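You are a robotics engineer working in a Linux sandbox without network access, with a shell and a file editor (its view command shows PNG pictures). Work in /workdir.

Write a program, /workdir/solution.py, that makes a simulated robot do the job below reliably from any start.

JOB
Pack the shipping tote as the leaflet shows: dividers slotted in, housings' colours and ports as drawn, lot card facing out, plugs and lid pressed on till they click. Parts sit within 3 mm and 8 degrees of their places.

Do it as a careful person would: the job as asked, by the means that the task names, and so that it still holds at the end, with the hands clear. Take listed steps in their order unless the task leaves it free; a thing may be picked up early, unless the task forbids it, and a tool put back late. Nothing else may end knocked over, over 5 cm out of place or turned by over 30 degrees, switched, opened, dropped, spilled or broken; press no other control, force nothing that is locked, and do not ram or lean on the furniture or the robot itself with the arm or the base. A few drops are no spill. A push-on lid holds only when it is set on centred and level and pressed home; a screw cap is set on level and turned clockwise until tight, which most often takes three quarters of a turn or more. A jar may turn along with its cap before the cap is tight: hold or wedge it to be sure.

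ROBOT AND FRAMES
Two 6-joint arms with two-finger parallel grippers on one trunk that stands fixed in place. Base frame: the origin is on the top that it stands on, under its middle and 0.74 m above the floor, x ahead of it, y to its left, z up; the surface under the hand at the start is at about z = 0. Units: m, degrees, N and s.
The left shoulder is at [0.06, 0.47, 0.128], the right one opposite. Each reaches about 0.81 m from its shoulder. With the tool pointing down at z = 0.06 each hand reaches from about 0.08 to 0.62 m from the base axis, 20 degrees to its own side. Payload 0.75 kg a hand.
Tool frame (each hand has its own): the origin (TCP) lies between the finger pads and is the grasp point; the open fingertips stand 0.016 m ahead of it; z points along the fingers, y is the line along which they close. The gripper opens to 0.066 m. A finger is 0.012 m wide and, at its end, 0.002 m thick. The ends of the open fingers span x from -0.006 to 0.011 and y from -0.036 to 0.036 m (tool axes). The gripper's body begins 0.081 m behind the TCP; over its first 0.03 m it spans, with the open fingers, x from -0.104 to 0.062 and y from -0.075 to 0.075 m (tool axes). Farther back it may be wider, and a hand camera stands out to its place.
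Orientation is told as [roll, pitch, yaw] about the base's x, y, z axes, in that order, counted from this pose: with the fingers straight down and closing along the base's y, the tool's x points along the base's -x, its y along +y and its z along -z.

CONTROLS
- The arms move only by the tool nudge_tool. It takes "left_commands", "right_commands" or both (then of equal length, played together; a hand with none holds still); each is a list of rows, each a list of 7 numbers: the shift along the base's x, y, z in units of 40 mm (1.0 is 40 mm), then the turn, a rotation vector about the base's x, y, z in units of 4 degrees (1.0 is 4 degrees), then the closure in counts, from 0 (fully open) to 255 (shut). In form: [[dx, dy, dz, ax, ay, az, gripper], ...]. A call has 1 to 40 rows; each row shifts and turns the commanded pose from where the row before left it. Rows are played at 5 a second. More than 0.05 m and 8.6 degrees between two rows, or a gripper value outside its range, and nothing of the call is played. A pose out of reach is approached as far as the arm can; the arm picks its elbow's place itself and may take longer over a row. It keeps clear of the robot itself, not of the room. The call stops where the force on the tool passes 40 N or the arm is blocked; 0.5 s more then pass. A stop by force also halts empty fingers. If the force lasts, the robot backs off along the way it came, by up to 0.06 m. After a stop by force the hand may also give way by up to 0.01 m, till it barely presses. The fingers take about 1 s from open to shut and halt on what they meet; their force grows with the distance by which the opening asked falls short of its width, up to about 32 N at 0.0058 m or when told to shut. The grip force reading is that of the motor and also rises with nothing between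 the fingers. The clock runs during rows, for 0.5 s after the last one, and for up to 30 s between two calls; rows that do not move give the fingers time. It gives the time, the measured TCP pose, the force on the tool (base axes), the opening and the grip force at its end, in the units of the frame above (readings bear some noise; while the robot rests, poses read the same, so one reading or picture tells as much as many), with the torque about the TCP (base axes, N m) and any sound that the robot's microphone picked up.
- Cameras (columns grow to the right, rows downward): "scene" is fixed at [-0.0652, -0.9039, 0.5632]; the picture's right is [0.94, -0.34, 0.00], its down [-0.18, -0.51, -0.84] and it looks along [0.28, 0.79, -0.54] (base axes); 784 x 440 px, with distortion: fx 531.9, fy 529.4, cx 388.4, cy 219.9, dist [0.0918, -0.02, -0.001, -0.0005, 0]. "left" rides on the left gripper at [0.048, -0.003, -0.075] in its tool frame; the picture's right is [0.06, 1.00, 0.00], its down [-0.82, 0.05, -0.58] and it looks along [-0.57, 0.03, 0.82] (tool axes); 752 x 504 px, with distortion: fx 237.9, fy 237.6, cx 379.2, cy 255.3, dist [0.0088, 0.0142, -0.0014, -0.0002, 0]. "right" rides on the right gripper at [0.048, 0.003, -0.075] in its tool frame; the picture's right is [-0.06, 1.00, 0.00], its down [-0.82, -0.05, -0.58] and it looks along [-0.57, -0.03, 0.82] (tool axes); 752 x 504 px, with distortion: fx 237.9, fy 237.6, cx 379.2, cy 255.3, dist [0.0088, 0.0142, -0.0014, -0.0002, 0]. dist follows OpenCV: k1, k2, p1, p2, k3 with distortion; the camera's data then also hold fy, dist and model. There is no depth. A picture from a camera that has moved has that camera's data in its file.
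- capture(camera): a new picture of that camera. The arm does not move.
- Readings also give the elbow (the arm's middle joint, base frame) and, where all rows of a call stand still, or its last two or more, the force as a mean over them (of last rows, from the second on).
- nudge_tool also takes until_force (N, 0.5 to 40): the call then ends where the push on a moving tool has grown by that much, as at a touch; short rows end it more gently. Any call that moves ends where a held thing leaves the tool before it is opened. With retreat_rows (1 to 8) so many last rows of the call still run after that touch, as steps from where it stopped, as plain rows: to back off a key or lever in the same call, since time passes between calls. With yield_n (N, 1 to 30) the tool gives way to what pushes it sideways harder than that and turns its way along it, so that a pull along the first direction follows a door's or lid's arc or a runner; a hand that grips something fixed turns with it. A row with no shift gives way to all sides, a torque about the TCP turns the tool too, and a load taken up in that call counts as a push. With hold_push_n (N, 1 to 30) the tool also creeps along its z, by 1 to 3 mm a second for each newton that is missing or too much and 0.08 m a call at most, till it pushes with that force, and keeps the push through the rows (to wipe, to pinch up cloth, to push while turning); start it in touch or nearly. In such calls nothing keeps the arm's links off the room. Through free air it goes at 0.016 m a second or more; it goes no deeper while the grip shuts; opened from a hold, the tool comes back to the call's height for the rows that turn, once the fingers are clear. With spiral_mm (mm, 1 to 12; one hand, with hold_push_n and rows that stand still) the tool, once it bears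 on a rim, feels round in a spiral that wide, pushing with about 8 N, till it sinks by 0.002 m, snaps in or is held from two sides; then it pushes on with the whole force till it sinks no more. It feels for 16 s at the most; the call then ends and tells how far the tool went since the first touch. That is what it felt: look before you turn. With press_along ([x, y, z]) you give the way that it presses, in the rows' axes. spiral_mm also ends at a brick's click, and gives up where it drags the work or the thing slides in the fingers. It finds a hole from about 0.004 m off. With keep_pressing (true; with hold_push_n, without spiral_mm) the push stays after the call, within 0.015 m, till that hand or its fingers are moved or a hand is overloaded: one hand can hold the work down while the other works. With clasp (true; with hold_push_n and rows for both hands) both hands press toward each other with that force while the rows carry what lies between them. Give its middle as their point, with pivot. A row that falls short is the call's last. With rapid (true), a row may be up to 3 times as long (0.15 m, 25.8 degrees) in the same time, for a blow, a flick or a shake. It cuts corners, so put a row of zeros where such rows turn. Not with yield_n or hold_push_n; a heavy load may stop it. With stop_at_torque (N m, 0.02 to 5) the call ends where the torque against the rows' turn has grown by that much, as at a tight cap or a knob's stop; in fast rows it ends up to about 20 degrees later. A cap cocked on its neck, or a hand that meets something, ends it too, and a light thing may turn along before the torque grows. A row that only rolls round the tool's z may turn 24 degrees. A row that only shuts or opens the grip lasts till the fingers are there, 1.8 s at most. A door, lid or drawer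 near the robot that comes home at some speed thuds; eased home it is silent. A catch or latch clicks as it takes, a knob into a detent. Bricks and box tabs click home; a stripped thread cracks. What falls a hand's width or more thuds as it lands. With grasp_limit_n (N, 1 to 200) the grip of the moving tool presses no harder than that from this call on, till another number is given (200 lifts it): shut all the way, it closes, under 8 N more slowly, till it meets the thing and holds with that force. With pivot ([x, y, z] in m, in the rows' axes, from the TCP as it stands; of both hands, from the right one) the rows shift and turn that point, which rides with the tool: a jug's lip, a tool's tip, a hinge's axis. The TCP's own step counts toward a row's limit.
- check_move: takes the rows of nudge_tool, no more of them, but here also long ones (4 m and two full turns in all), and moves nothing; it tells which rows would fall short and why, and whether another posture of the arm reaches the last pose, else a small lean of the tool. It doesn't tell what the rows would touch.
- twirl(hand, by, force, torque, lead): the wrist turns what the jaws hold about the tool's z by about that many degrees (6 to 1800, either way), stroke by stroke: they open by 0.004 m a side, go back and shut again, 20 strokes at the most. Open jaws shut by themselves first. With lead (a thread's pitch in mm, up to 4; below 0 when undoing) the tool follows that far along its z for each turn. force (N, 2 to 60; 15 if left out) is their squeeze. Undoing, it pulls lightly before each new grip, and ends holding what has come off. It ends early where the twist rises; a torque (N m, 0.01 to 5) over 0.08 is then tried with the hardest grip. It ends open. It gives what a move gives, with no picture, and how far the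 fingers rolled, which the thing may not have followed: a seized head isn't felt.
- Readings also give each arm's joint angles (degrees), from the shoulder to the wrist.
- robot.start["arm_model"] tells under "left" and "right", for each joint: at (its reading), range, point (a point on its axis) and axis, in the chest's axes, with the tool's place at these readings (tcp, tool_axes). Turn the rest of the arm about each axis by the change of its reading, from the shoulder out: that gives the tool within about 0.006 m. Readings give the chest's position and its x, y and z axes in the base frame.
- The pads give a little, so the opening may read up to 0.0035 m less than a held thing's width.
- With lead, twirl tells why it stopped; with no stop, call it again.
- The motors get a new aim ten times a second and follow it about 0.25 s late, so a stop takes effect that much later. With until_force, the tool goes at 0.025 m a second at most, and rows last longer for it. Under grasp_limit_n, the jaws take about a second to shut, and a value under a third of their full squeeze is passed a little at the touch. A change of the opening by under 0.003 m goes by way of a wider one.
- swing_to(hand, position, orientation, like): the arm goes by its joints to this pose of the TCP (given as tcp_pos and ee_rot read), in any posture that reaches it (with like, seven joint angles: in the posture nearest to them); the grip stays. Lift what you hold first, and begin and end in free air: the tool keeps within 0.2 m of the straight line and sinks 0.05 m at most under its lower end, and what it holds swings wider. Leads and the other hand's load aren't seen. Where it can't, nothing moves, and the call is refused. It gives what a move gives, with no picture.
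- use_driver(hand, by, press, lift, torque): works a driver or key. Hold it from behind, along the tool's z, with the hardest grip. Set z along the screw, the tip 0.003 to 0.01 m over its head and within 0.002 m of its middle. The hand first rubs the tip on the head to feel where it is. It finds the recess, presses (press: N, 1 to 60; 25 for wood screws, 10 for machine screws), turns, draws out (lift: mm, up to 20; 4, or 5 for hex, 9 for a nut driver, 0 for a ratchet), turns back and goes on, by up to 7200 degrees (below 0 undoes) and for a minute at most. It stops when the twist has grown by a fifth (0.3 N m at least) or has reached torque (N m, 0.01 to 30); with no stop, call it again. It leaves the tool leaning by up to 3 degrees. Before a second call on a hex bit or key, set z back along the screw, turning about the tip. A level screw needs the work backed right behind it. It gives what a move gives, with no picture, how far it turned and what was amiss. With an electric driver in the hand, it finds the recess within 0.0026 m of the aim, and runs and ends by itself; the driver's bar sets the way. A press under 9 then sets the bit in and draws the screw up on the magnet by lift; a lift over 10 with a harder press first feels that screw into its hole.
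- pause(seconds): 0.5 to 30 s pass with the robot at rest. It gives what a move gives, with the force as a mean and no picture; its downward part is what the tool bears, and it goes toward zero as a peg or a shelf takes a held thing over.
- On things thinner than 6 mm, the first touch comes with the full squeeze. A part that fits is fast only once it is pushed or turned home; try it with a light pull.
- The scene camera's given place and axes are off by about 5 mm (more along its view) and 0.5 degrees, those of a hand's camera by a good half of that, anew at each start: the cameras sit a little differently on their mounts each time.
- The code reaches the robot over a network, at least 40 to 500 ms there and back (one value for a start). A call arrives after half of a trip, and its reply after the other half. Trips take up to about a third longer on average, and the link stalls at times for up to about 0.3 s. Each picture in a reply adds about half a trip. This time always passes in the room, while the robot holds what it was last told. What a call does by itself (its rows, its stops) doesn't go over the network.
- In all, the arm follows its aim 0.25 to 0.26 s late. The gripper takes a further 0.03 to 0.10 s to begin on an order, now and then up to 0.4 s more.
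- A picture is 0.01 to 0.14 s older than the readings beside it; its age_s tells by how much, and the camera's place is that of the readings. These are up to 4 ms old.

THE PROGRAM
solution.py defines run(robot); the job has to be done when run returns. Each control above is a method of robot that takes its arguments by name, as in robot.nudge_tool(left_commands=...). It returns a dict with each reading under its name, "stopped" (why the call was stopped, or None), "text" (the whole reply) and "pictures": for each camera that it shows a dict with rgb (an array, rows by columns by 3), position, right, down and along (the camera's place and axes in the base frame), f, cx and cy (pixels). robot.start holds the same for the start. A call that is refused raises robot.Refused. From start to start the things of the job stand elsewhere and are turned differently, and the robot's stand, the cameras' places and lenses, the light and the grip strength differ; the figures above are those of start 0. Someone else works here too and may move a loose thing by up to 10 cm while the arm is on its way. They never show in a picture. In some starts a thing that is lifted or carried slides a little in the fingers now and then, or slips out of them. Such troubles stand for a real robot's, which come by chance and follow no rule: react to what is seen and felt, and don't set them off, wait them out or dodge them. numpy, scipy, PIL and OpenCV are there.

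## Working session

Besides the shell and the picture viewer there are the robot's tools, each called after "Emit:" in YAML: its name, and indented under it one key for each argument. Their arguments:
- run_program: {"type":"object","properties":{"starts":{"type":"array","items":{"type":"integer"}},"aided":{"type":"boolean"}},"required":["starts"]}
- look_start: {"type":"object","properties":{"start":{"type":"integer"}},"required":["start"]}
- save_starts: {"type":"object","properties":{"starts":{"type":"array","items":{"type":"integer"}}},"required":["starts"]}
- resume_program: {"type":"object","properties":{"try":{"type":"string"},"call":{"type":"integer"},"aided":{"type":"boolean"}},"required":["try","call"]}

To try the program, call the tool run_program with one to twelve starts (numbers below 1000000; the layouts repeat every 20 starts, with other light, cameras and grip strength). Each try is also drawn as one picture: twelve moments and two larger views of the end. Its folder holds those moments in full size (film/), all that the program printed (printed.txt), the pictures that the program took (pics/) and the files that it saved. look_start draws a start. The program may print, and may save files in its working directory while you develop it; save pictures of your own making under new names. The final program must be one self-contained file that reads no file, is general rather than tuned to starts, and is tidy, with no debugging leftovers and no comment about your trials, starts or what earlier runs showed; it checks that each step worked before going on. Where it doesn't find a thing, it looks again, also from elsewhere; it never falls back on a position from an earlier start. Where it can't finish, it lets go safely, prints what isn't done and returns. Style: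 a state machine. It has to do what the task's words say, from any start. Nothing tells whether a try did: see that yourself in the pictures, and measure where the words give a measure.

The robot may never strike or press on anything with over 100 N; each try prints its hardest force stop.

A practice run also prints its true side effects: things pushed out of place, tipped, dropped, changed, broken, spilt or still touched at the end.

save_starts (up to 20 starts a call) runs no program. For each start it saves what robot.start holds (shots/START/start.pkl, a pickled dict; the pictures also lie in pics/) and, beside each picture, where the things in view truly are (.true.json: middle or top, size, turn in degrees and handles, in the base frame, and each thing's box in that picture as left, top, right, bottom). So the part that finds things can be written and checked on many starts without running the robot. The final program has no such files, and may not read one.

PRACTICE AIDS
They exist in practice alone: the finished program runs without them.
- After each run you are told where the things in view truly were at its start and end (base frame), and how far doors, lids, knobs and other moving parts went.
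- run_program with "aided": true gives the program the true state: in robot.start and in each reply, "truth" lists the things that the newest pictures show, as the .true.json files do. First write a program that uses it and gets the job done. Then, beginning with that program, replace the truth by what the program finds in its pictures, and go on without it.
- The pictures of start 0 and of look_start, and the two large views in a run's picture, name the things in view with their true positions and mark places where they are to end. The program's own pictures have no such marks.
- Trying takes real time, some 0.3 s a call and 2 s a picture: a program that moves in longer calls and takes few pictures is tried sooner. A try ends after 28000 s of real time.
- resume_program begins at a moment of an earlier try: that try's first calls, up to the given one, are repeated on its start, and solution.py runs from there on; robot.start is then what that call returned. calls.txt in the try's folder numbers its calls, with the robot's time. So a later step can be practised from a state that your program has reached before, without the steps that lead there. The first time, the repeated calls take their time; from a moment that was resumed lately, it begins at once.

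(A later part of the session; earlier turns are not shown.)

```bash
cd /workdir && cat src/70_scene.py src/80_planner.py
```

```text
# --------------------------------------------------------------------- scene

def robot_solids():
    """The arms' feet and the camera pole between them."""
    solids = [(np.eye(4), Drum(52, (0, 100))), (np.eye(4), Block((-200, 15), (-25, 25), (0, 500)))]
    for x, y, _ in SHOULDERS.values():
        solids += [(shift(x, y), Drum(105, (0, 20))), (shift(x, y), Drum(72, (0, 165)))]
    return solids


def nearby(solids, point, radius):
    return [(inverse(pose), solid) for pose, solid in solids
            if solid.distance(apply(inverse(pose), point)) < radius]


def clearance(points, near):
    return min((solid.distance(apply(into, points)).min() for into, solid in near), default=1.0)


class Scene:
    """What is known of the table: loose parts, fixtures, the tote and what is in it."""

    def __init__(self, robot):
        self.robot = robot
        self.calibration = Calibration(SHOULDERS)
        self.arms = [Arm(robot, name, self.calibration) for name in SHOULDERS]
        self.table_colours = {}
        self.loose, self.wood, self.packed = [], [], []
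        self.leads = []
        self.leaflet = None

    @property
    def tote(self):
        return self.calibration.tote

    def other(self, arm):
        return self.arms[arm is self.arms[0]]

    def wood_solids(self):
        return [solid for thing in self.wood for solid in thing.solids]

    def tote_solids(self, but=None):
        if self.tote is None:
            return []
        things = [Thing(TOTE, np.eye(4))] + [thing for thing in self.packed if thing is not but]
        return [solid for thing in things for solid in thing.within(self.tote).solids]

    def obstacles(self, but=None):
        things = self.wood + self.loose
        if self.leaflet:
            things += [self.leaflet, Thing(WALL, shift(self.leaflet.pose[0, 3]))]
        return ROBOT_SOLIDS + self.tote_solids(but) + [
            solid for thing in things if thing is not but for solid in thing.solids]

    def capture(self, arm):
        """A new picture, whose camera pose also brings the arm's readings up to date."""
        picture = self.robot.capture(camera=arm.name)["pictures"][arm.name]
        arm.q = backward(arm.shoulder, camera_pose(picture) @ inverse(arm.given_mount))
        self.calibration.arm_moved(arm.name, arm.q)
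        view = View(picture, arm.tool @ arm.mount, self.table_colours.get(arm.name))
        self.table_colours[arm.name] = view.table_colour
        return view

    def calibrate_camera(self, arm):
        """Finds where a camera sits on its hand from how the open fingers look."""
        view = self.capture(arm)
        view.pose = np.eye(4)
        into = adjoint(arm.given_mount)
        fit = view.fit(finger_edges(arm.opening), inverse(arm.given_mount),
                       into @ spread(2.5, 0.2) @ into.T, reach=25)
        if fit.good(0.8):
            arm.mount = inverse(fit.pose)
        return fit.good(0.8)

    def look(self, arm):
        view = self.capture(arm)
        for hull in finger_hulls(arm.opening + 4 * MM * bool(arm.held)):
            view.cover(apply(arm.tool, hull))
        return view

    def screens(self, arm, loads=True):
        """What the hands put between an arm's camera and the table."""
        held = [hand.held.within(hand.tool) for hand in self.arms if hand.held and loads]
        return self.other(arm).solids + [solid for thing in held for solid in thing.solids]

    def track_tote(self, arm, view, mm=0.1, degrees=0.05, least=0.7):
        """Fits the tote, which may have moved so much, and learns from it if it fits."""
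        slopes, doubt = self.calibration.tote_doubt(arm.name, arm.q)
        moved = spread((mm, mm, 0), (0, 0, degrees))
        doubt = doubt + moved
        screens = [(None, solid) for solid in TOTE.solids] + self.screens(arm)
        screens += [solid for thing in self.packed if thing.shape in (CARD, LID)
                    for solid in thing.within(self.tote).solids]
        starts = [None]
        if np.trace(doubt[:3, :3]) > (6 * MM) ** 2:
            filled = NEUTRAL | (PURPLE | ORANGE | RED | WOOD) * bool(self.packed)
            starts = [view.search(TOTE.body, filled, self.tote, doubt, rim)
                      for rim in (0.008, 0.02)] + starts
        fit = max((view.fit(TOTE.edges, self.tote, doubt, screens, start) for start in starts),
                  key=lambda fit: fit.share * min(fit.count, 100))
        if not fit.good(least, 40):
            return False
        self.calibration.learn(slopes, moved, doubt, fit)
        view.pose = arm.tool @ arm.mount
        return True

    def follow_tote(self, arm, view):
        """Tracks the tote, allowing for ever larger moves; tells if it was found."""
        return any(self.track_tote(arm, view, *allowance)
                   for allowance in ((0.1, 0.05, 0.7), (6, 3, 0.75), (40, 12, 0.85)))

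    def find_tote(self, arm, view):
        """Seeks the tote anywhere in a picture."""
        for guess in totes_in(view):
            doubt = self.calibration.doubt(arm.name, arm.q, guess) + on_table(guess, 20, 12, 0, 0)
            fit = match(view, Thing(TOTE, guess), doubt, self.screens(arm))
            pose = holder_side(view, fit.pose) if fit.good(0.5, 60) else None
            if pose is not None:
                self.calibration.tote = standing(*pose[:2, 3], heading(pose))
                if self.track_tote(arm, view, 15, 4, 0.8):
                    return True
        return False

    def notice(self, view, shapes=PARTS):
        """Takes in the loose parts that a picture shows, and forgets those that are gone."""
        view.cover(self.leaflet.corners)
        view.cover(apply(self.tote, TOTE.body.corners), 1)
        for thing in list(self.loose):
            inside = (thing.corners + thing.middle) / 2
            if (view.shows(view.project(thing.corners)).all()
                    and view.share(inside, thing.shape.colour) == 0):
                self.forget(thing)
            elif thing.unsure and thing.upright:
                self.remember(faced([view], thing))
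        for group, middle, thing in parts_in(view, shapes, self.wood_solids()):
            if thing is None:
                self.leads.append((group, middle))
            else:
                self.remember(thing)

    def notice_wood(self, view):
        view.cover(self.leaflet.corners)
        for wood in wood_in(view):
            same = [old for old in self.wood if length(old.middle - wood.middle) < 0.09]
            best = max(same + [wood], key=lambda thing: np.prod(thing.shape.body.half))
            self.wood = [old for old in self.wood if old not in same] + [best]

    def stray_patch(self, view, shape, spot, radius):
        """The largest patch of a shape's colour near a spot that no known thing explains."""
        view.cover(self.leaflet.corners)
        for thing in self.loose + [thing.within(self.tote) for thing in self.packed]:
            if thing.shape.colour & shape.colour:
                view.cover(thing.corners, 2)
        patches = [pixels for pixels in view.blobs(shape.colour, 40, opened=3, closed=3)
                   if length(view.locate(pixels.mean(0), 0.025)[0, :2] - spot[:2]) < radius]
        return max(patches, key=len, default=None)

    def remember(self, thing):
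        same = [old for old in self.loose if length((old.middle - thing.middle)[:2]) < 0.012
                or old.shape is thing.shape and old.distance(thing.middle) < 5 * MM]
        if not (thing.unsure and any(old.shape is thing.shape for old in same)):
            self.loose = [old for old in self.loose if old not in same] + [thing]

    def forget(self, thing):
        self.loose = [old for old in self.loose if old is not thing]


ROBOT_SOLIDS = robot_solids()


# ------------------------------------------------------------------ planning

HOVER = 0.055
AWKWARD, DEAD_END = 8.0, 30.0


def viewpoint(subject, azimuth, elevation, distance):
    """The tool pose that puts a subject in the part of the picture above the fingers."""
    return (shift(*subject) @ turn_z(azimuth) @ turn_y(elevation - 90 * DEG) @ shift(z=distance)
            @ turn_y(11 * DEG) @ DOWNWARD @ shift(-0.048, 0, 0.075))


def bearing(arm, point):
    return np.arctan2(point[1] - arm.shoulder[1], point[0] - arm.shoulder[0])


@dataclass
class Leg:
    """One pick and place: the arm, the tool's pose on the part, and the part's two poses.

    It ends in the tote if it is final, in the other hand if it has a taker, else on the table.
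    One that slides drags the part under the fingertips instead of lifting it.
    """
    arm: Arm
    shape: Shape
    grip: Grip
    grasp: np.ndarray
    cost: float
    source: np.ndarray
    target: np.ndarray = None
    final: bool = True
    taker: "Leg" = None
    slides: bool = False


def grasps(shape, pace):
    """The ways to hold a shape, as a grip and the tool's pose in the shape's frame."""
    for grip, spin, tilt in product(shape.grips, (0, np.pi), np.arange(-180, 180, pace) * DEG):
        if not (spin and shape.twins > 1 and grip.frame[2, 2] > 0.9):
            yield grip, (grip.frame @ turn_z(spin) @ turn_y(tilt) @ DOWNWARD
                         @ shift(*grip.depth * UP - FINGERTIP))


def apart(one, other):
    """Whether two hands can hold a part in these ways at the same time."""
    between = inverse(one.grasp) @ other.grasp
    if not -0.51 < between[2, 2] < 0.51:
        return False
    for pose, a, b in ((between, one, other), (inverse(between), other, one)):
        body, fingers = apply(pose, HAND_POINTS), apply(pose, finger_points(b.grip.width + 0.016))
        solids = [(np.eye(4), solid) for solid in HAND_SOLIDS + finger_solids(a.grip.width)]
        if clearance(fingers, solids) < 5 * MM or clearance(body, solids) < 0.02:
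            return False
    return True


def cheapest(legs):
    return min(filter(None, legs), key=lambda leg: leg.cost, default=None)


class Planner:
    """Chooses grasps and ways on which the hands keep clear, and takes the arms along them."""

    def __init__(self, scene):
        self.scene = scene

    @staticmethod
    def home(arm):
        return arm.posture(standing(0.3, arm.shoulder[1] * 0.92, 0, 0.2) @ DOWNWARD)

    def room(self, arm, postures, solids):
        """How near the hand and its load come to anything, at each of these postures."""
        points = [HAND_POINTS, finger_points(arm.asked_opening)[::3]]
        if arm.held:
            points.append(apply(arm.held.pose, arm.held.shape.body.skeleton()))
        tools = [self.scene.calibration.tool(arm.name, q) for q in postures]
        swept = np.array([apply(tool, np.vstack(points)) for tool in tools])
        room = swept[..., 2].min(1)
        for pose, solid in solids:
            room = np.minimum(room, solid.distance(apply(inverse(pose), swept)).min(1))
        return room

    def _surroundings(self, arm):
        other = self.scene.other(arm)
        held = other.held.within(other.tool).solids if other.held else []
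        return self.scene.obstacles() + [(other.tool, solid) for solid in HAND_SOLIDS] + held

    def route(self, arm, goal):
        """Postures by which an arm gets to another without a touch; None if there are none."""
        solids = self._surroundings(arm)
        drawn_in = [np.r_[q[0], self.home(arm)[1:5], q[5]] for q in (arm.q, goal)]
        high = [np.clip(arm.posture(raised(self.scene.calibration.tool(arm.name, q), 0.05)),
                        arm.LOW, arm.HIGH) for q in (arm.q, goal)]
        ends = self.room(arm, [arm.q, goal], solids).min()
        best, best_room = None, min(ends - 2 * MM, 6 * MM)
        for via in ([], high, drawn_in[:1], drawn_in[1:], drawn_in, [high[0], *drawn_in, high[1]]):
            way = [arm.q, *via, goal]
            steps = [np.linspace(a, b, int(abs((b - a) * (3, 3, 2, 1, 1, 1)).max() / 0.15) + 2)
                     for a, b in zip(way, way[1:])]
            room = self.room(arm, np.vstack(steps), solids).min()
            if room > min(ends - 2 * MM, 0.02):
                return way[1:]
            if room > best_room:
                best, best_room = way[1:], room
        return best

    def freer_roll(self, arm, angle):
        """The last joint's reading after a turn by this angle, to the side with more room."""
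        postures = [arm.q + side * angle * np.eye(6)[5] for side in (1, -1)]
        near = nearby(self._surroundings(arm), arm.tool[:3, 3], 0.3)
        return max(postures, key=lambda q: (arm.allows(q), clearance(
            apply(self.scene.calibration.tool(arm.name, q), HAND_POINTS), near)))[5]

    def withdraw(self, arm):
        """Lifts a hand that is down among the things."""
        if self.room(arm, [arm.q], self.scene.obstacles())[0] < 8 * MM:
            arm.move(raised(arm.tool, HOVER), 0.08)

    def park(self, arm):
        home = self.home(arm)
        if abs(arm.q - home)[:5].max() > 8 * DEG:
            arm.follow(self.route(arm, home) or [home])

    def travel(self, arm, pose, alone=True):
        """Takes a hand to a pose, with the other one out of the way; tells if it could."""
        goal, other = arm.posture(pose), self.scene.other(arm)
        if not arm.allows(goal):
            return False
        if alone and other.tool[1, 3] * np.sign(other.shoulder[1]) < 0.36:
            self.park(other)
        if arm.held is None:
            arm.asked_opening = WIDEST
        route = self.route(arm, goal)
        if route:
            arm.follow(route)
        return bool(route)

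    def view_from(self, arm, poses, alone=True, room=0.02):
        """Takes a hand to the first of these poses that is free."""
        solids = self.scene.obstacles() if alone else self._surroundings(arm)
        return any(arm.allows(arm.posture(pose))
                   and self.room(arm, [arm.posture(pose)], solids)[0] > room
                   and self.travel(arm, pose, alone) for pose in poses)

    def effort(self, arm, pose, width, near):
        """How awkward a tool pose and the way down to it are; infinite if impossible."""
        wrist = pose[:3, 3] - HAND * pose[:3, 2] - arm.shoulder
        if pose[2, 2] > -np.cos(62 * DEG) or length(wrist) > UPPER_ARM + FOREARM + 0.02:
            return np.inf
        body, fingers = apply(pose, HAND_POINTS), apply(pose, finger_points(width))
        if body[:, 2].min() < 6 * MM or fingers[:, 2].min() < -MM:
            return np.inf
        low, high = arm.posture(pose), arm.posture(raised(pose, HOVER + 0.01))
        if not (arm.allows(low) and arm.allows(high) and abs(low[5]) < 166 * DEG):
            return np.inf
        body_room = min(clearance(np.vstack([body, body + HOVER * UP]), near), body[:, 2].min())
        finger_room = clearance(fingers, near)
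        if body_room < 6 * MM or finger_room < -1.5 * MM:
            return np.inf
        lean = np.arccos(np.clip(-pose[2, 2], -1, 1))
        return ((lean / (25 * DEG)) ** 2 + (max(55 * DEG - high[2], 0) / (20 * DEG)) ** 2
                + 0.3 * (low[5] / np.pi) ** 2 + max(1 - body_room / 0.025, 0) * 3
                + max(1 - finger_room / 0.005, 0) * 2 + 4 * arm.mishaps_near(low))

    def picks(self, part, pace=15, near=None):
        """Legs, as yet without a target, for all ways to take a part; the easiest first."""
        if near is None:
            near = nearby(self.scene.obstacles(but=part), part.middle, 0.22)
        legs = [cheapest(Leg(arm, part.shape, grip, grasp,
                             grip.cost + self.effort(arm, pose @ grasp, grip.width, near), pose)
                         for pose in part.shape.alike(part.pose))
                for arm, (grip, grasp) in product(self.scene.arms, grasps(part.shape, pace))]
        return sorted((leg for leg in legs if leg.cost < np.inf), key=lambda leg: leg.cost)

    def onto(self, part, picks, target, bound=np.inf):
        """The easiest of these picks that can end at a pose; None if none is under the bound."""
        near, best = nearby(self.scene.obstacles(but=part), target[:3, 3], 0.22), None
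        for leg, pose in product(picks, part.shape.alike(target)):
            if leg.cost < bound:
                cost = leg.cost + self.effort(leg.arm, pose @ leg.grasp, leg.grip.width, near)
                if cost < bound:
                    best, bound = replace(leg, cost=cost, target=pose), cost
        return best

    def free_places(self, part):
        """Places on the table with room for a part, those that both arms reach best first."""
        grid = np.array(list(product(np.arange(0.05, 0.55, 0.01), np.arange(-0.5, 0.5, 0.01),
                                     [0.012])))
        room = np.min([solid.distance(apply(inverse(pose), grid))
                       for pose, solid in self.scene.obstacles(but=part)], axis=0)
        room -= length(part.shape.body.half[:2])
        stretch = np.max([length((grid - arm.shoulder)[:, :2]) for arm in self.scene.arms], 0)
        wanted = 0.035 if part.upright else 0.14
        cost = np.where(room > 0.016, stretch + 3 * np.maximum(wanted - room, 0), np.inf)
        while cost.min() < np.inf:
            best = grid[np.argmin(cost)]
            yield standing(*best[:2])
            cost[length(grid - best) < 0.05] = np.inf

    @staticmethod
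    def lays(shape, place, quarters):
        """A shape's poses on a place, so many quarter turns from upright."""
        turns = [motion(np.r_[0, 0, 0, shape.axle] * quarters * sense * np.pi / 2)
                 for sense in (1, -1)[:1 + (quarters == 1)]]
        yaws = np.arange(0, 359 / (1 if quarters else shape.twins), 30) * DEG
        return [shape.resting(place @ turn_z(yaw), turn) for turn in turns for yaw in yaws]

    def relay(self, part, picks, target):
        """A leg that stands a part on the table, where it is best picked for its place."""
        finishes, best = self.picks(Thing(part.shape, target)), None
        for place in islice(self.free_places(part), 8):
            for halfway in self.lays(part.shape, place, 0):
                bound = best.cost if best else np.inf
                first = self.onto(part, picks, halfway, bound)
                second = first and self.onto(part, finishes, halfway, bound - first.cost)
                if first:
                    cost = first.cost + (second.cost if second else DEAD_END)
                    best = cheapest([best, replace(first, cost=cost, final=False)])
        return best

    def roll(self, part, picks):
        """A leg that lays a fallen part a quarter nearer to upright, or where that can be done."""
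        quarters = max(round(np.arccos(np.clip(part.pose[2, 2], -1, 1)) / (np.pi / 2)), 1)
        for level, place in product(range(1, quarters + 1), islice(self.free_places(part), 6)):
            legs = [self.onto(part, picks, pose) for pose in self.lays(part.shape, place, level)]
            for leg in sorted(filter(None, legs), key=lambda leg: leg.cost):
                near = nearby(self.scene.obstacles(but=part), place[:3, 3], 0.22)
                later = self.picks(Thing(part.shape, leg.target), 5, near)
                if any(self.onto(part, later, pose)
                       for pose in self.lays(part.shape, place, level - 1)):
                    return replace(leg, final=False)
        return None

    def meeting(self, giver, taker):
        """The giver's leg to where both hands hold the part at ease; None if there is none."""
        a, b = giver.grasp, taker.grasp
        up = -unit(a[:3, 2] + b[:3, 2])
        left = unit(b[:3, 2] - a[:3, 2]) * np.sign(giver.arm.shoulder[1])
        held = frame([np.cross(left, up), left, up]) @ shift(*-(a[:3, 3] + b[:3, 3]) / 2)
        height = 0.075 - Thing(giver.shape, held).corners[:, 2].min()
        legs, tote = [], Thing(TOTE, self.scene.tote)
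        for x, y in product((0.17, 0.27), (-0.12, 0.0, 0.12)):
            near = nearby(self.scene.obstacles(), np.array([x, y, height]), 0.22)
            for yaw in (0, 25 * DEG, -25 * DEG):
                part = Thing(giver.shape, standing(x, y, yaw, height) @ held)
                if clearance(apply(part.pose, part.shape.body.skeleton()), near) > 0.015:
                    cost = sum(leg.cost + self.effort(leg.arm, part.pose @ leg.grasp, 0.03, near)
                               for leg in (giver, taker))
                    cost += 2 * (tote.distance((x, y, 0)) < 0.03)
                    legs.append(replace(giver, cost=cost, target=part.pose, final=False,
                                        taker=taker))
        return cheapest(leg for leg in legs if leg.cost < np.inf)

    def pass_on(self, part, picks, target):
        """A leg that gives a part to the other hand, to be packed or given back in a new grasp."""
        def variants(legs):
            return [replace(leg, grasp=turn @ leg.grasp)
                    for leg in legs for turn in part.shape.alike(np.eye(4))]

        def pairs(givers, takers):
            return ((a, b) for a, b in sorted(product(givers, takers),
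                                              key=lambda pair: pair[0].cost + pair[1].cost)
                    if a.arm is not b.arm and apart(a, b))

        def meetings(givers, takers):
            return filter(None, (self.meeting(*pair) for pair in islice(pairs(givers, takers), 40)))

        finishes = variants(self.picks(Thing(part.shape, target)))
        leg = cheapest(islice(meetings(picks, finishes), 8))
        if leg:
            return leg
        helpers = variants(Leg(arm, part.shape, grip, grasp, 100 * grip.width, part.pose)
                           for arm in self.scene.arms for grip, grasp in grasps(part.shape, 45))
        return next((leg for giver, helper in pairs(picks, helpers)
                     if any(meetings([helper], finishes))
                     and (leg := self.meeting(giver, helper))), None)

    def drag(self, part, target):
        """A leg that slides a part to where it can be taken; None if there is none."""
        shape, near = part.shape, nearby(self.scene.obstacles(but=part), part.middle, 0.28)
        along = part.pose[:3, np.argmax(shape.body.half)]
        top = shape.body.crossing(shape.body.middle, part.pose[2, :3], 0)[1]
        on_top = standing(*part.middle[:2], np.arctan2(along[0], -along[1]), part.middle[2] + top)
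        grip = Grip(inverse(part.pose) @ on_top, min(shape.body.half.max() - 0.008, 0.04), 0.0)
        presses = self.picks(Thing(replace(shape, grips=[grip], twins=1), part.pose), 15, near)
        skin = apply(part.pose, shape.body.skeleton(0.006)) + 2 * MM * UP
        for far, way in product((0.012, 0.025, 0.04, 0.06), compass(16)):
            step = far * (on_top[:3, :3] @ way)
            swept = np.vstack([skin + share * step for share in (0.3, 0.6, 1)])
            if clearance(swept, near) < min(clearance(skin, near), 0) - 0.5 * MM:
                continue
            moved, beyond = part.within(shift(*step)), shift(*1.25 * step) @ part.pose
            leg = next((leg for leg in presses
                        if self.effort(leg.arm, beyond @ leg.grasp, grip.width, near) < np.inf), None)
            if leg and self.plan(part, self.picks(moved, 15, near), target):
                return replace(leg, target=beyond, slides=True)
        return None

    def put_aside(self, part, hold):
        """A leg that lays a held part on the table, turned as it is."""
        places = islice(self.free_places(part), 20)
        turn = frame(hold.arm.held.within(hold.arm.tool).pose[:3, :3])
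        legs = (self.onto(part, [hold], raised(part.shape.resting(place @ turn_z(yaw), turn), drop))
                for drop, place, yaw in product((0, 0.02), places, np.arange(4) * 90 * DEG))
        return next((replace(leg, final=False) for leg in legs if leg), None)

    def plan(self, part, picks, target):
        """The next leg of a part's way to its place; None if there is none."""
        direct = self.onto(part, picks, target)
        if direct and direct.cost < AWKWARD or not picks:
            return direct
        if part.shape.axle is None:
            return direct or self.pass_on(part, picks, target)
        relay = self.relay(part, picks, target)
        if relay and not (direct and part.upright and direct.cost < relay.cost + 3):
            return relay
        return direct or self.roll(part, picks)
```

```bash
cd /workdir && cat src/85_surveyor.py src/88_handler.py
```

```text
# ----------------------------------------------------------------- surveying

class Surveyor:
    """Takes the hand cameras round the table to find things."""
    SPOTS = ((0.1, -0.24), (0.27, -0.36), (0.45, -0.38), (0.36, -0.14),
             (0.16, 0.05), (0.42, 0.08), (0.25, 0.33), (0.48, 0.38))

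    def __init__(self, scene, planner):
        self.scene, self.planner = scene, planner

    def place_cameras(self):
        """Draws the hands back and finds where the cameras sit on them."""
        for arm in reversed(self.scene.arms):
            arm.move(shift(0.27 - arm.tool[0, 3], 0, max(0.24 - arm.tool[2, 3], 0)) @ arm.tool, 0.2)
            for lean, y in ((25, 0.38), (35, 0.3), (10, 0.45), (0, 0.25)):
                pose = standing(0.3, y * np.sign(arm.shoulder[1]), 0, 0.22) @ turn_y(lean * DEG)
                arm.follow([arm.posture(pose @ DOWNWARD)])
                if self.scene.calibrate_camera(arm):
                    break

    def find_leaflet(self):
        arm = self.scene.arms[0]
        for y, elevation in ((0.0, 42), (0.08, 55), (-0.05, 50)):
            pose = viewpoint((0.52, y, 0.06), -8 * DEG, elevation * DEG, 0.38)
            if self.planner.view_from(arm, [pose]):
                leaflet = leaflet_in(self.scene.look(arm), standing(0.5, -0.04))
                if leaflet:
                    self.scene.leaflet = leaflet
                    return
        raise Trouble("the leaflet's stand is not in sight")

    def views_of(self, spot, elevations=(80, 70, 60, 50), turn=0.0, distance=0.33):
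        """A picture of a spot from each hand that can get one, the nearer arm's first."""
        for arm in sorted(self.scene.arms, key=lambda arm: length(arm.shoulder[:2] - spot[:2])):
            poses = [viewpoint((*spot[:2], 0), azimuth + turn, elevation * DEG, distance)
                     for elevation in elevations for azimuth in (0, bearing(arm, spot))]
            if self.planner.view_from(arm, poses):
                yield arm, self.scene.look(arm)

    def find_tote(self):
        spots = [(0.28, 0.05), (0.35, 0.04), (0.2, 0.05), (0.28, -0.06), (0.28, 0.16)]
        known = self.scene.tote is not None
        for spot in [self.scene.tote[:2, 3]] + spots if known else spots:
            for arm, view in self.views_of(spot, (85, 75, 65, 55), distance=0.36):
                if known and self.scene.follow_tote(arm, view) or self.scene.find_tote(arm, view):
                    return
        raise Trouble("the tote is not in sight")

    def calibrate_arms(self):
        """Each hand looks at the tote from several sides, to learn its arm's errors."""
        looks = ((0, 70, 0.3), (0, 62, 0.19), (35, 80, 0.23), (-40, 75, 0.21), (80, 85, 0.19),
                 (0, 45, 0.27), (25, 50, 0.25), (-25, 50, 0.25), (0, 55, 0.36), (0, 35, 0.3))
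        for arm in self.scene.arms:
            learnt = 0
            for turn, elevation, distance in looks:
                middle = apply(self.scene.tote, (0, 0, 0.04))
                azimuth = bearing(arm, middle) + turn * DEG * np.sign(arm.shoulder[1])
                pose = viewpoint(middle, azimuth, elevation * DEG, distance)
                if learnt < 5 and self.planner.view_from(arm, [pose], room=0.03):
                    learnt += self.scene.track_tote(arm, self.scene.look(arm), least=0.75)
            if learnt < 3:
                raise Trouble("the tote is not where it was")
            if arm is self.scene.arms[0]:
                self.find_leaflet()

    def look_at(self, spot, **angles):
        for arm, view in islice(self.views_of(spot, **angles), 1):
            self.scene.track_tote(arm, view, least=0.8)
            self.scene.notice_wood(view)
            self.scene.notice(view)

    def survey(self):
        for spot in self.SPOTS:
            self.look_at(spot)

    def known(self, shape):
        return [thing for thing in self.scene.loose if thing.shape is shape and not thing.unsure]

    def _leads(self, shape):
        """Where something was seen that might be a part of this shape."""
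        return [thing.middle for thing in self.scene.loose if thing.shape is shape] + [
            spot for shapes, spot in reversed(self.scene.leads) if shape in shapes
            and all(thing.distance(spot) > 0.015 for thing in self.scene.loose)]

    def examine(self, shape, spot, radius):
        """Seeks a part that lies anyhow near a spot, from three sides; tells if it is there."""
        sightings = []
        distance = 0.2 + shape.body.half[0] / 2
        for turn, elevation in ((0, 85), (50, 62), (-50, 62), (0, 55), (0, 72), (90, 70), (-90, 70)):
            angles = (elevation,), turn * DEG, distance + 0.05 * (not sightings)
            for arm, view in islice(self.views_of(spot, *angles), int(len(sightings) < 3)):
                self.scene.track_tote(arm, view, least=0.8)
                pixels = self.scene.stray_patch(view, shape, spot, radius)
                if pixels is not None:
                    sightings.append((view, pixels))
                    spot, radius = view.locate(pixels.mean(0), 0.025)[0], 0.06
        thing = posed(shape, sightings, self.scene.obstacles()) if len(sightings) > 1 else None
        if thing is not None:
            self.scene.remember(thing)
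        return thing is not None

    def examine_anew(self, part):
        for thing in list(self.scene.loose):
            if thing.shape is part.shape and thing.distance(part.middle) < 5 * MM:
                self.scene.forget(thing)
        self.examine(part.shape, part.middle, 0.06)

    def examine_tote(self, shape):
        return self.examine(shape, self.scene.tote[:3, 3], 0.15)

    def search(self, shape):
        """Follows up leads and goes over the table, from ever new angles, till it finds a part."""
        for angles in ({"distance": 0.26 + shape.body.half[0] / 2},
                       {"elevations": (55, 65, 45), "distance": 0.24},
                       {"elevations": (65, 75, 55), "turn": 40 * DEG, "distance": 0.28}):
            self._visit(shape, lambda spot: self.look_at(spot, **angles))
            if not any(thing.shape is shape for thing in self.scene.loose):
                self._visit(shape, lambda spot: self.examine(shape, spot, 0.06))
                self._visit(shape, lambda spot: self.look_at(spot, **angles), self.SPOTS)
        return bool(self.known(shape)) or self.examine_tote(shape)

    def _visit(self, shape, look, more=()):
        seen = []
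        while not self.known(shape):
            spots = [np.array(spot[:2]) for spot in self._leads(shape) + list(more)
                     if all(length(old - spot[:2]) > 0.04 for old in seen)]
            if not spots:
                return
            seen.append(spots[0])
            look(spots[0])


# ------------------------------------------------------------------ handling

@dataclass(eq=False)
class Place:
    """A part's pose in the tote, how far above that it first may touch, and its push.

    A divider passes the rim turned by its skew, which gives both its ends room.
    """
    shape: Shape
    pose: np.ndarray
    entry: float
    push: float
    clicks: bool = False
    skew: float = 0.0


POCKETS = (-0.076, 0.0, 0.076)
ROWS = {PURPLE_HOUSING: 0.033, ORANGE_HOUSING: -0.033}
STEPS = (
    [Place(LONG_DIVIDER, shift(z=0.009), 0.032, 6, skew=14 * DEG)],
    [Place(SHORT_DIVIDER, standing(x, 0, 90 * DEG, 0.009), 0.032, 6, skew=22 * DEG)
     for x in (-0.038, 0.038)],
    *([Place(shape, shift(x, y, 0.004), 0.005, 6) for x in POCKETS] for shape, y in ROWS.items()),
    [Place(PLUG, shift(x + PORT_X, y, 0.02), 0.006, 15, True)
     for x, y in product(POCKETS, ROWS.values())],
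    [Place(CARD, shift(0, -0.0802, 0.008), 0.012, 4)],
    [Place(LID, shift(z=0.043), 0.007, 25, True)],
)


def squared(pose, grip):
    """A part's pose in tool axes, once the pads have centred and squared it."""
    between = pose @ grip.frame
    axis = between[:3, 1] * np.sign(between[1, 1])
    return shift(y=-between[1, 3]) @ turned_about(pose, between[:3, 3], np.cross(axis, (0, 1, 0)))


def nearest_alike(shape, pose, wanted):
    return min(shape.alike(pose), key=lambda alike: length(difference(alike, wanted)[3:]))


class Handler:
    """Picks parts up, carries them and sets them in, measuring before each touch."""

    def __init__(self, scene, planner):
        self.scene, self.planner = scene, planner

    def measure(self, arm, view, part, mm):
        """Fits a loose part anew; tells if it is still there, and turned as it was."""
        settled = part.corners[:, 2].min() < 3 * MM and abs(part.pose[2, :3]).max() > 0.995
        lean = 0.3 if settled else 3
        doubt = (on_table(part.pose, mm, mm, 0.5 if settled or part.upright else 1.5, lean)
                 + self.scene.calibration.doubt(arm.name, arm.q, part.pose))
        screens = [solid for solid in self.scene.obstacles(but=part)
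                   if nearby([solid], part.middle, 0.1)]
        fit = best_match(view, part, doubt, screens)
        shown = contrast(view, Thing(part.shape, fit.pose))
        if fit.good() and (shown is None or shown > (0.08 if part.shape.twins == 1 else -0.08)):
            part.pose = fit.pose
            return True
        self.scene.forget(part)
        self.scene.notice(view)
        self.scene.leads.append(([part.shape], part.middle))
        return False

    def measure_held(self, arm, viewer, view):
        """Fits a held part, which may have slid in the fingers; tells if it fits."""
        held, into = arm.held.within(arm.tool), adjoint(inverse(arm.held.pose) @ shift(*FINGERTIP))
        doubt = arm.held.doubt + into @ spread(0.15, 0.2) @ into.T
        if viewer is not arm:
            doubt = doubt + spread(0.6, 0.3)
        edge_on = held.shape.colour & WHITE and abs(apply(inverse(held.pose), view.eye)[1]) < 0.02
        unseen = np.array([1, 0, 1, 0, 1, 0]) * (0.99 if edge_on else 0)
        screens = self.scene.tote_solids() + self.scene.screens(viewer, loads=False)
        fit = match(view, held, doubt * np.outer(1 - unseen, 1 - unseen), screens, search=False)
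        if not (fit.good(0.9) or edge_on):
            slid = doubt + into @ spread((6, 0.3, 4), (0.5, 10, 0.5)) @ into.T
            other = best_match(view, held, slid, screens)
            fit = other if other.share + other.weakest > fit.share + fit.weakest + 0.25 else fit
        if fit.good():
            arm.held.pose = inverse(arm.tool) @ fit.pose
            arm.held.doubt = fit.covariance + doubt * np.outer(unseen, unseen)
        return fit.good()

    def measure_packed(self, view, thing, mm=1.0, degrees=1.5):
        """Fits a part in the tote anew; tells if it fits."""
        screens = [] if thing.shape is LID else self.scene.tote_solids(but=thing)
        screens += [solid for arm in self.scene.arms if arm.held
                    for solid in arm.held.within(arm.tool).solids]
        fit = best_match(view, thing.within(self.scene.tote), spread(mm, degrees), screens)
        if fit.good():
            thing.pose = inverse(self.scene.tote) @ fit.pose
        return fit.good()

    def opening(self, part, goal, grip):
        """As wide as there is room for, up to 8 mm on either side of the part."""
        near = nearby(self.scene.obstacles(but=part), part.middle, 0.15)
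        room = clearance(apply(goal, finger_points(grip.width)), near)
        return min(grip.width + 2 * np.clip(room, 3 * MM, 8 * MM), WIDEST)

    def take(self, arm, part, grip):
        """Shuts the fingers on a part; tells if they hold it."""
        in_hand = squared(inverse(arm.tool) @ part.pose, grip)
        opened = arm.asked_opening
        arm.grip(0)
        if not max(grip.width - 0.004, grip.width / 4) < arm.opening < grip.width + 0.002:
            arm.mishaps.append(arm.q)
            arm.grip(opened)
            return False
        into = adjoint(inverse(in_hand) @ shift(*FINGERTIP))
        doubt = into @ spread((1 + part.shape.body.half[0] * 10, 0.5, 0.7), (1, 1.5, 1)) @ into.T
        arm.held = Load(part.shape, in_hand, doubt=doubt, width=arm.opening)
        return True

    def reach(self, part, leg):
        """Takes the fingers down to a part, looking twice on the way; tells if it is there."""
        arm = leg.arm
        part.pose = leg.source
        if not self.planner.travel(arm, raised(part.pose @ leg.grasp, HOVER)):
            arm.mishaps.append(arm.posture(part.pose @ leg.grasp))
            raise Trouble(f"there is no way to the {part.shape.name}")
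        if not self.measure(arm, self.scene.look(arm), part, 3):
            return False
        if length(difference(part.pose, leg.source)[:3]) > 0.012:
            return False
        arm.asked_opening = (leg.grip.width if leg.slides
                             else self.opening(part, part.pose @ leg.grasp, leg.grip))
        arm.move(raised(part.pose @ leg.grasp, 0.024))
        if not self.measure(arm, self.scene.look(arm), part, 1):
            return False
        goal = part.pose @ leg.grasp
        arm.settle(raised(goal, 0.02), across=1.2 * MM, height=6 * MM, tries=3)
        arm.move(goal, 0.04)
        arm.settle(goal, across=1.5 * MM, height=MM, tries=3)
        arm.touch_down(4 * MM if leg.slides or np.ptp(part.corners[:, 2]) < 6 * MM else 0)
        return True

    def pick(self, part, leg):
        """Grips a part and lifts it; tells if it has it."""
        if not (self.reach(part, leg) and self.take(leg.arm, part, leg.grip)):
            return False
        self.scene.forget(part)
        leg.arm.move(raised(leg.arm.tool, HOVER), 0.08)
        return True

    def drag(self, part, leg):
        if self.reach(part, leg):
            leg.arm.wipe(leg.target[:3, 3] - leg.source[:3, 3], 2.5)
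            part.pose = leg.arm.tool @ inverse(leg.grasp)
            self.scene.calibration.tote_touched()

    def hand_over(self, leg):
        """Holds a part out, and has the other hand take it."""
        giver, taker, grasp = leg.arm, leg.taker.arm, leg.taker.grasp

        def goal(back):
            return giver.tool @ giver.held.pose @ grasp @ shift(z=-back)

        if not self.planner.travel(giver, leg.target @ leg.grasp):
            raise Trouble("there is no way to the other hand")
        self.measure_held(giver, giver, self.scene.look(giver))
        if not self.planner.travel(taker, goal(0.06), alone=False):
            raise Trouble("the other hand cannot get at the part")
        giver.held.doubt = giver.held.doubt + spread(2, 0.7)
        taker.asked_opening = leg.taker.grip.width + 0.016
        for back in (0.03, 0.0):
            if not self.measure_held(giver, taker, self.scene.look(taker)):
                giver.grip(0)
            taker.move(goal(back), 0.04)
            taker.settle(goal(back), across=1.2 * MM, height=1.2 * MM, tries=4)
        if not self.take(taker, giver.held.within(giver.tool), leg.taker.grip):
            taker.move(goal(0.06))
            raise Trouble("the other hand did not get hold of the part")
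        giver.held = None
        giver.grip(giver.opening + 0.016)
        giver.move(giver.tool @ shift(z=-0.06))

    def observe(self, arm, target):
        """Brings the other hand to where it sees a held part from the side; tells if it could."""
        viewer, subject = self.scene.other(arm), np.r_[target[:2, 3], 0.075]
        azimuths = bearing(viewer, subject) + np.array([0, 20, -20, 40, -40, 60, -60]) * DEG
        poses = [viewpoint(subject, azimuth, elevation * DEG, distance)
                 for elevation, distance in ((35, 0.25), (35, 0.3), (25, 0.35))
                 for azimuth in azimuths if abs(np.sin(azimuth - heading(target))) > 0.5]
        return self.planner.view_from(viewer, poses, alone=False, room=0.03)

    def carrier(self, place):
        """The packed housing that a plug's place is in."""
        return next(thing for thing in self.scene.packed
                    if thing.shape in ROWS and thing.distance(place.pose[:3, 3]) < 0)

    def sight(self, arm, viewers, place):
        """Measures the tote and the held part in the same pictures."""
        seen = []
        for viewer in viewers:
            view = self.scene.look(viewer)
            hidden = viewer is arm and place.shape is LID and len(viewers) > 1
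            seen.append((not hidden and self.scene.follow_tote(viewer, view),
                         self.measure_held(arm, viewer, view)))
            if place.shape is PLUG:
                self.measure_packed(view, self.carrier(place), (0.7, 0.7, 0.2), (0.3, 0.3, 1))
        tote_seen, part_seen = np.any(seen, axis=0)
        if not part_seen:
            arm.grip(0)
        if not tote_seen and (len(viewers) > 1 or place.shape is not LID):
            raise Trouble("the tote is not where it was")

    def goal(self, leg, place):
        """The tool's pose when the held part is seated."""
        seat = place.pose
        if place.shape is PLUG:
            seat = shift(*apply(self.carrier(place).pose, (PORT_X, 0, 0.022))[:2], seat[2, 3])
        target = nearest_alike(place.shape, self.scene.tote @ seat, leg.target)
        if length(difference(target, leg.target)[:3]) > 0.02:
            raise Trouble("the tote has moved")
        return target @ inverse(leg.arm.held.pose)

    def insert(self, leg, place):
        """Lines the held part up over its place, seats it and lets go."""
        arm = leg.arm
        if not self.planner.travel(arm, raised(self.goal(leg, place), HOVER + 0.01)):
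            raise Trouble("there is no way to the tote")
        viewers = [arm]
        if place.shape.colour & (WHITE | BLUE) and self.observe(arm, leg.target):
            viewers.insert(0, self.scene.other(arm))
        self.sight(arm, viewers, place)
        for attempt in range(5):
            lift = place.entry + (0.016 if place.skew else 0.007)
            arm.move(raised(self.goal(leg, place), lift), 0.06)
            self.sight(arm, viewers, place)
            if place.skew:
                self.pass_rim(arm, raised(self.goal(leg, place), place.entry), place.skew)
                self.sight(arm, viewers, place)
            if self.seat(arm, self.goal(leg, place), place, feel=attempt > 1):
                self.release(arm, 0.006)
                return
        raise Trouble(f"the {place.shape.name} does not go in")

    def pass_rim(self, arm, goal, skew):
        """Takes a divider, turned aside, down between the walls to just above a pose."""
        foot = arm.held.pose[:3, 3]
        self.scene.calibration.tote_touched()
        arm.settle(arm.undipped(raised(goal, 0.007), 0.007), foot, 1.2 * MM, 2.5 * MM)
        straight = arm.q[5]
        arm.roll_to(self.planner.freer_roll(arm, skew))
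        for aim in (5.5, 7, 7):
            height = -arm.miss(goal, foot)[2]
            if height > 7.5 * MM:
                arm.dip(max(height - aim * MM, MM))
        arm.roll_to(straight)

    def seat(self, arm, goal, place, feel):
        """Dips the part into its place, feeling round if asked to; tells if it is home."""
        foot, clicks = arm.held.pose[:3, 3], arm.clicks

        def height():
            return -arm.miss(goal, foot)[2]

        def home():
            return arm.clicks > clicks if place.clicks else height() < 0.4 * place.entry

        def entered():
            return height() < place.entry - 2.5 * MM or home()

        self.scene.calibration.tote_touched()
        arm.settle(arm.undipped(raised(goal, place.entry), 3.5 * MM), foot, twist=0.5 * DEG)
        for _ in range(3):
            if not entered() and arm.force[2] < 6:
                arm.dip(min(height() - place.entry + 3.5 * MM, 6 * MM))
        if entered():
            arm.press(3 if home() else place.push, height())
        if feel and not home():
            arm.press(place.push, height(), spiral_mm=3)
        seated = home()
        arm.ease(max(arm.force[2], 0))
        return seated

    def release(self, arm, wider):
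        arm.held = None
        arm.grip(min(arm.opening + wider, WIDEST))
        arm.move(raised(arm.tool, HOVER), 0.08)

    def set_down(self, leg):
        """Stands the held part on the table, if its place there is still free."""
        arm = leg.arm
        if not self.planner.travel(arm, raised(leg.target @ inverse(arm.held.pose), HOVER)):
            raise Trouble("there is no way to a free place")
        self.measure_held(arm, arm, self.scene.look(arm))
        goal, foot = leg.target @ inverse(arm.held.pose), arm.held.pose[:3, 3]
        arm.move(raised(goal, 0.005), 0.06)
        for _ in range(4):
            height = -arm.miss(goal, foot)[2]
            if height > 0.7 * MM:
                arm.dip(height)
        self.scene.remember(arm.held.within(arm.tool))
        self.release(arm, 0.016)
```

```bash
cd /workdir && cat src/90_packer.py; cat ev lg lt ed.py
```

```text
# ------------------------------------------------------------------- packing

class State(Enum):
    PREPARE = auto()
    CHOOSE = auto()
    PICK = auto()
    DRAG = auto()
    CARRY = auto()
    HAND_OVER = auto()
    INSERT = auto()
    SET_DOWN = auto()
    CHECK = auto()
    RECOVER = auto()
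    LEAVE = auto()
    DONE = auto()


class Packer:
    """The state machine. Each state is a method that returns the next state."""
    PATIENCE = 14

    def __init__(self, robot):
        self.scene = Scene(robot)
        self.planner = Planner(self.scene)
        self.surveyor = Surveyor(self.scene, self.planner)
        self.handler = Handler(self.scene, self.planner)
        self.prepared = False
        self.filled = {}
        self.part = self.place = self.leg = self.trouble = None
        self.attempts = 0

    def run(self):
        state = State.PREPARE
        while state is not State.DONE:
            try:
                state = getattr(self, state.name.lower())()
            except Trouble as trouble:
                print(f"{state.name.lower()}: {trouble}")
                self.attempts += 1
                if state is State.LEAVE:
                    break
                state = State.RECOVER if self.attempts < self.PATIENCE else State.LEAVE
        missing = [place.shape.name for step in STEPS for place in step if place not in self.filled]
        print("Not done: " + ", ".join(missing) if missing else "The tote is packed.")

    def prepare(self):
        self.surveyor.place_cameras()
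        self.surveyor.find_leaflet()
        self.surveyor.find_tote()
        self.surveyor.calibrate_arms()
        self.surveyor.survey()
        self.prepared = True
        return State.CHOOSE

    def choose(self):
        """Takes the easiest part and place of the first step that is not done."""
        steps = [[place for place in step if place not in self.filled] for step in STEPS]
        places = next((step for step in steps if step), None)
        if places is None or self.attempts >= self.PATIENCE:
            return State.LEAVE
        shape = places[0].shape
        if not self.surveyor.search(shape):
            print(f"No {shape.name} is to be found.")
            return State.LEAVE
        options = []
        for part in self.surveyor.known(shape):
            picks = self.planner.picks(part, 15 if part.upright else 5)
            in_tote = Thing(TOTE, self.scene.tote).distance(part.middle) < 0.02
            for place in places:
                leg = self.planner.onto(part, picks, self.scene.tote @ place.pose)
                options.append(((not in_tote, leg.cost if leg else np.inf), part, picks, place))
        options.sort(key=lambda option: option[0])
        self.attempts += 1
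        for _, self.part, picks, self.place in options:
            self.leg = self.planner.plan(self.part, picks, self.scene.tote @ self.place.pose)
            if self.leg:
                return State.PICK
        _, self.part, _, self.place = options[0]
        self.leg = self.planner.drag(self.part, self.scene.tote @ self.place.pose)
        if self.leg:
            return State.DRAG
        self.surveyor.examine_anew(self.part)
        return State.CHOOSE

    def drag(self):
        self.handler.drag(self.part, self.leg)
        self.planner.withdraw(self.leg.arm)
        self.surveyor.examine_anew(self.part)
        return State.CHOOSE

    def onward(self):
        if self.leg.final:
            return State.INSERT
        return State.HAND_OVER if self.leg.taker else State.SET_DOWN

    def pick(self):
        if self.handler.pick(self.part, self.leg):
            return self.onward()
        self.planner.withdraw(self.leg.arm)
        if not self.part.upright:
            self.surveyor.examine_anew(self.part)
        return State.CHOOSE

    def hold(self):
        """A leg that begins with the grasp in which the part is held now."""
        leg = self.leg if self.leg.arm.held else self.leg.taker
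        return replace(leg, grasp=inverse(leg.arm.held.pose), cost=0.0, final=True, taker=None)

    def carry(self):
        """Plans anew for a part that is in the hand."""
        leg = (self.planner.plan(self.part, [self.hold()], self.scene.tote @ self.place.pose)
               or self.planner.put_aside(self.part, self.hold()))
        if leg is None:
            return State.LEAVE
        self.leg = leg
        return self.onward()

    def hand_over(self):
        self.handler.hand_over(self.leg)
        return State.CARRY

    def insert(self):
        self.handler.insert(self.leg, self.place)
        return State.CHECK

    def set_down(self):
        self.handler.set_down(self.leg)
        return State.CHOOSE

    def sits(self, place, thing):
        """Whether a part is seen in its place, from where the hand is or from elsewhere."""
        arm, spot = self.leg.arm, apply(self.scene.tote, place.pose[:3, 3])
        arm.grip(WIDEST)
        views = chain([(arm, self.scene.look(arm))], self.surveyor.views_of(spot, distance=0.22),
                      self.surveyor.views_of(spot, (40, 30), distance=0.3))
        for viewer, view in views:
            thing.pose = place.pose
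            if self.scene.follow_tote(viewer, view) and self.handler.measure_packed(view, thing):
                off = thing.corners - Thing(place.shape, place.pose).corners
                if length(off.mean(0)) < 2.7 * MM and length(off).max() < 4 * MM:
                    return True
        return False

    def check(self):
        thing = Thing(self.place.shape, self.place.pose)
        self.scene.packed.append(thing)
        if self.sits(self.place, thing):
            self.filled[self.place], self.attempts = thing, 0
        else:
            self.scene.packed.remove(thing)
            self.surveyor.examine_tote(thing.shape)
        return State.CHOOSE

    def recover(self):
        """Frees the hands and finds out what they hold and where things are now."""
        dropped = [arm.held.within(arm.tool) for arm in self.scene.arms if arm.lost_load]
        for arm in self.scene.arms:
            if arm.lost_load:
                arm.held = None
            self.planner.withdraw(arm)
        if not self.prepared:
            return State.PREPARE
        self.scene.calibration.tote_touched()
        self.surveyor.find_tote()
        for thing in dropped:
            if not self.surveyor.examine(thing.shape, thing.middle, 0.13):
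                self.surveyor.examine_tote(thing.shape)
        return State.CARRY if any(arm.held for arm in self.scene.arms) else State.CHOOSE

    def leave(self):
        """Lets go of whatever is held and takes both hands clear."""
        for arm in self.scene.arms:
            leg = arm.held and self.planner.put_aside(self.part, self.hold())
            if leg:
                self.handler.set_down(leg)
            self.planner.withdraw(arm)
            self.planner.park(arm)
        return State.DONE


def run(robot):
    Packer(robot).run()
#!/bin/bash
# ev run... : compact story
for r in "$@"; do echo "== $r"; python3 - $r <<'P'
import sys,re
o=[]
for l in open('/workdir/runs/%s/log.txt'%sys.argv[1]):
    w=l.split()
    if 'CHOOSE' in l: o.append('\n%s %s %s%s c%s l%s%s%s:'%(w[0],w[2],w[3][:4],'L' if ' left ' in l else 'R',w[w.index('cost')+1],w[w.index('lean')+1],' PASS' if 'PASS' in l else ' RELAY'*('RELAY' in l),' FALLEN'*('FALLEN' in l)))
    elif 'SEAT' in l: o.append('S' if 'SEAT True' in l else 's%s'%w[0])
    elif 'CHECK' in l: o.append('ok' if 'CHECK True' in l else 'BAD%s'%w[0])
    elif 'PRINT' in l: o.append('[%s %s]'%(w[0],' '.join(w[2:])[:48]))
    elif 'EXAMINE' in l: o.append('EX%s%s'%(w[0],'-' if 'False' in l else '+'))
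    elif 'NOTE' in l: o.append('<%s>'%' '.join(w[:1]+w[2:]))
    elif 'FAIL' in l and w[1] in('held','measure','packed'): o.append(w[1][0]+'!'+w[0])
    elif 'Traceback' in l or 'Error' in l: o.append(l)
s=' '.join(o)
s=re.sub(r'\n(\d+) t=\d+ (....[LR]) c\S+ l\d+: S ok',r' \2',s)
print(s.replace('  ',' '))
P
done
#!/bin/bash
# lg run from to
awk -v a=$2 -v b=$3 '$1+0>=a && $1+0<=b' /workdir/runs/$1/log.txt | sed "s/'press_along': \[0, 0, -1\]//; s/  */ /g; s/hold_push_n/push/" | cut -c1-${4:-150}
#!/usr/bin/env python3
# lt run from to names... : log with truth
import sys,re;sys.path.insert(0,'/workdir/dev')
from rp import *
run,a,b=sys.argv[1],int(sys.argv[2]),int(sys.argv[3]);L=recs(run);last=''
for l in open(f'/workdir/runs/{run}/log.txt'):
    w=l.split()
    if w and w[0].isdigit() and a<=int(w[0])<=b and (w[1]!='tote' or 'FAIL' in l):
        t=truth(L,int(w[0]),*sys.argv[4:]).replace('shipping','T').replace(' t0 z[ 0 50]','')
        s=l.strip().replace("'press_along': [0, 0, -1]",'').replace('hold_push_n','push')+('  ## '+t if t!=last else '');last=t
        print(re.sub(r' +',' ',s).replace('[ ','[').replace(' ]',']')[:210])
import glob
def path(p): return glob.glob('/workdir/src/'+p+'*')[0] if not p.startswith('/') else p
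def sub(p,*prs):
    p=path(p);s=open(p).read()
    for a,b in zip(prs[::2],prs[1::2]):
        assert s.count(a)==1,(p,a,s.count(a));s=s.replace(a,b)
    open(p,'w').write(s)
def cut(p,a,b,new):
    "replace from a up to (not including) b"
    p=path(p);s=open(p).read();assert s.count(a)==1,(a,s.count(a));i=s.index(a);j=s.index(b,i+len(a)) if b else len(s)
    open(p,'w').write(s[:i]+new+s[j:])
```

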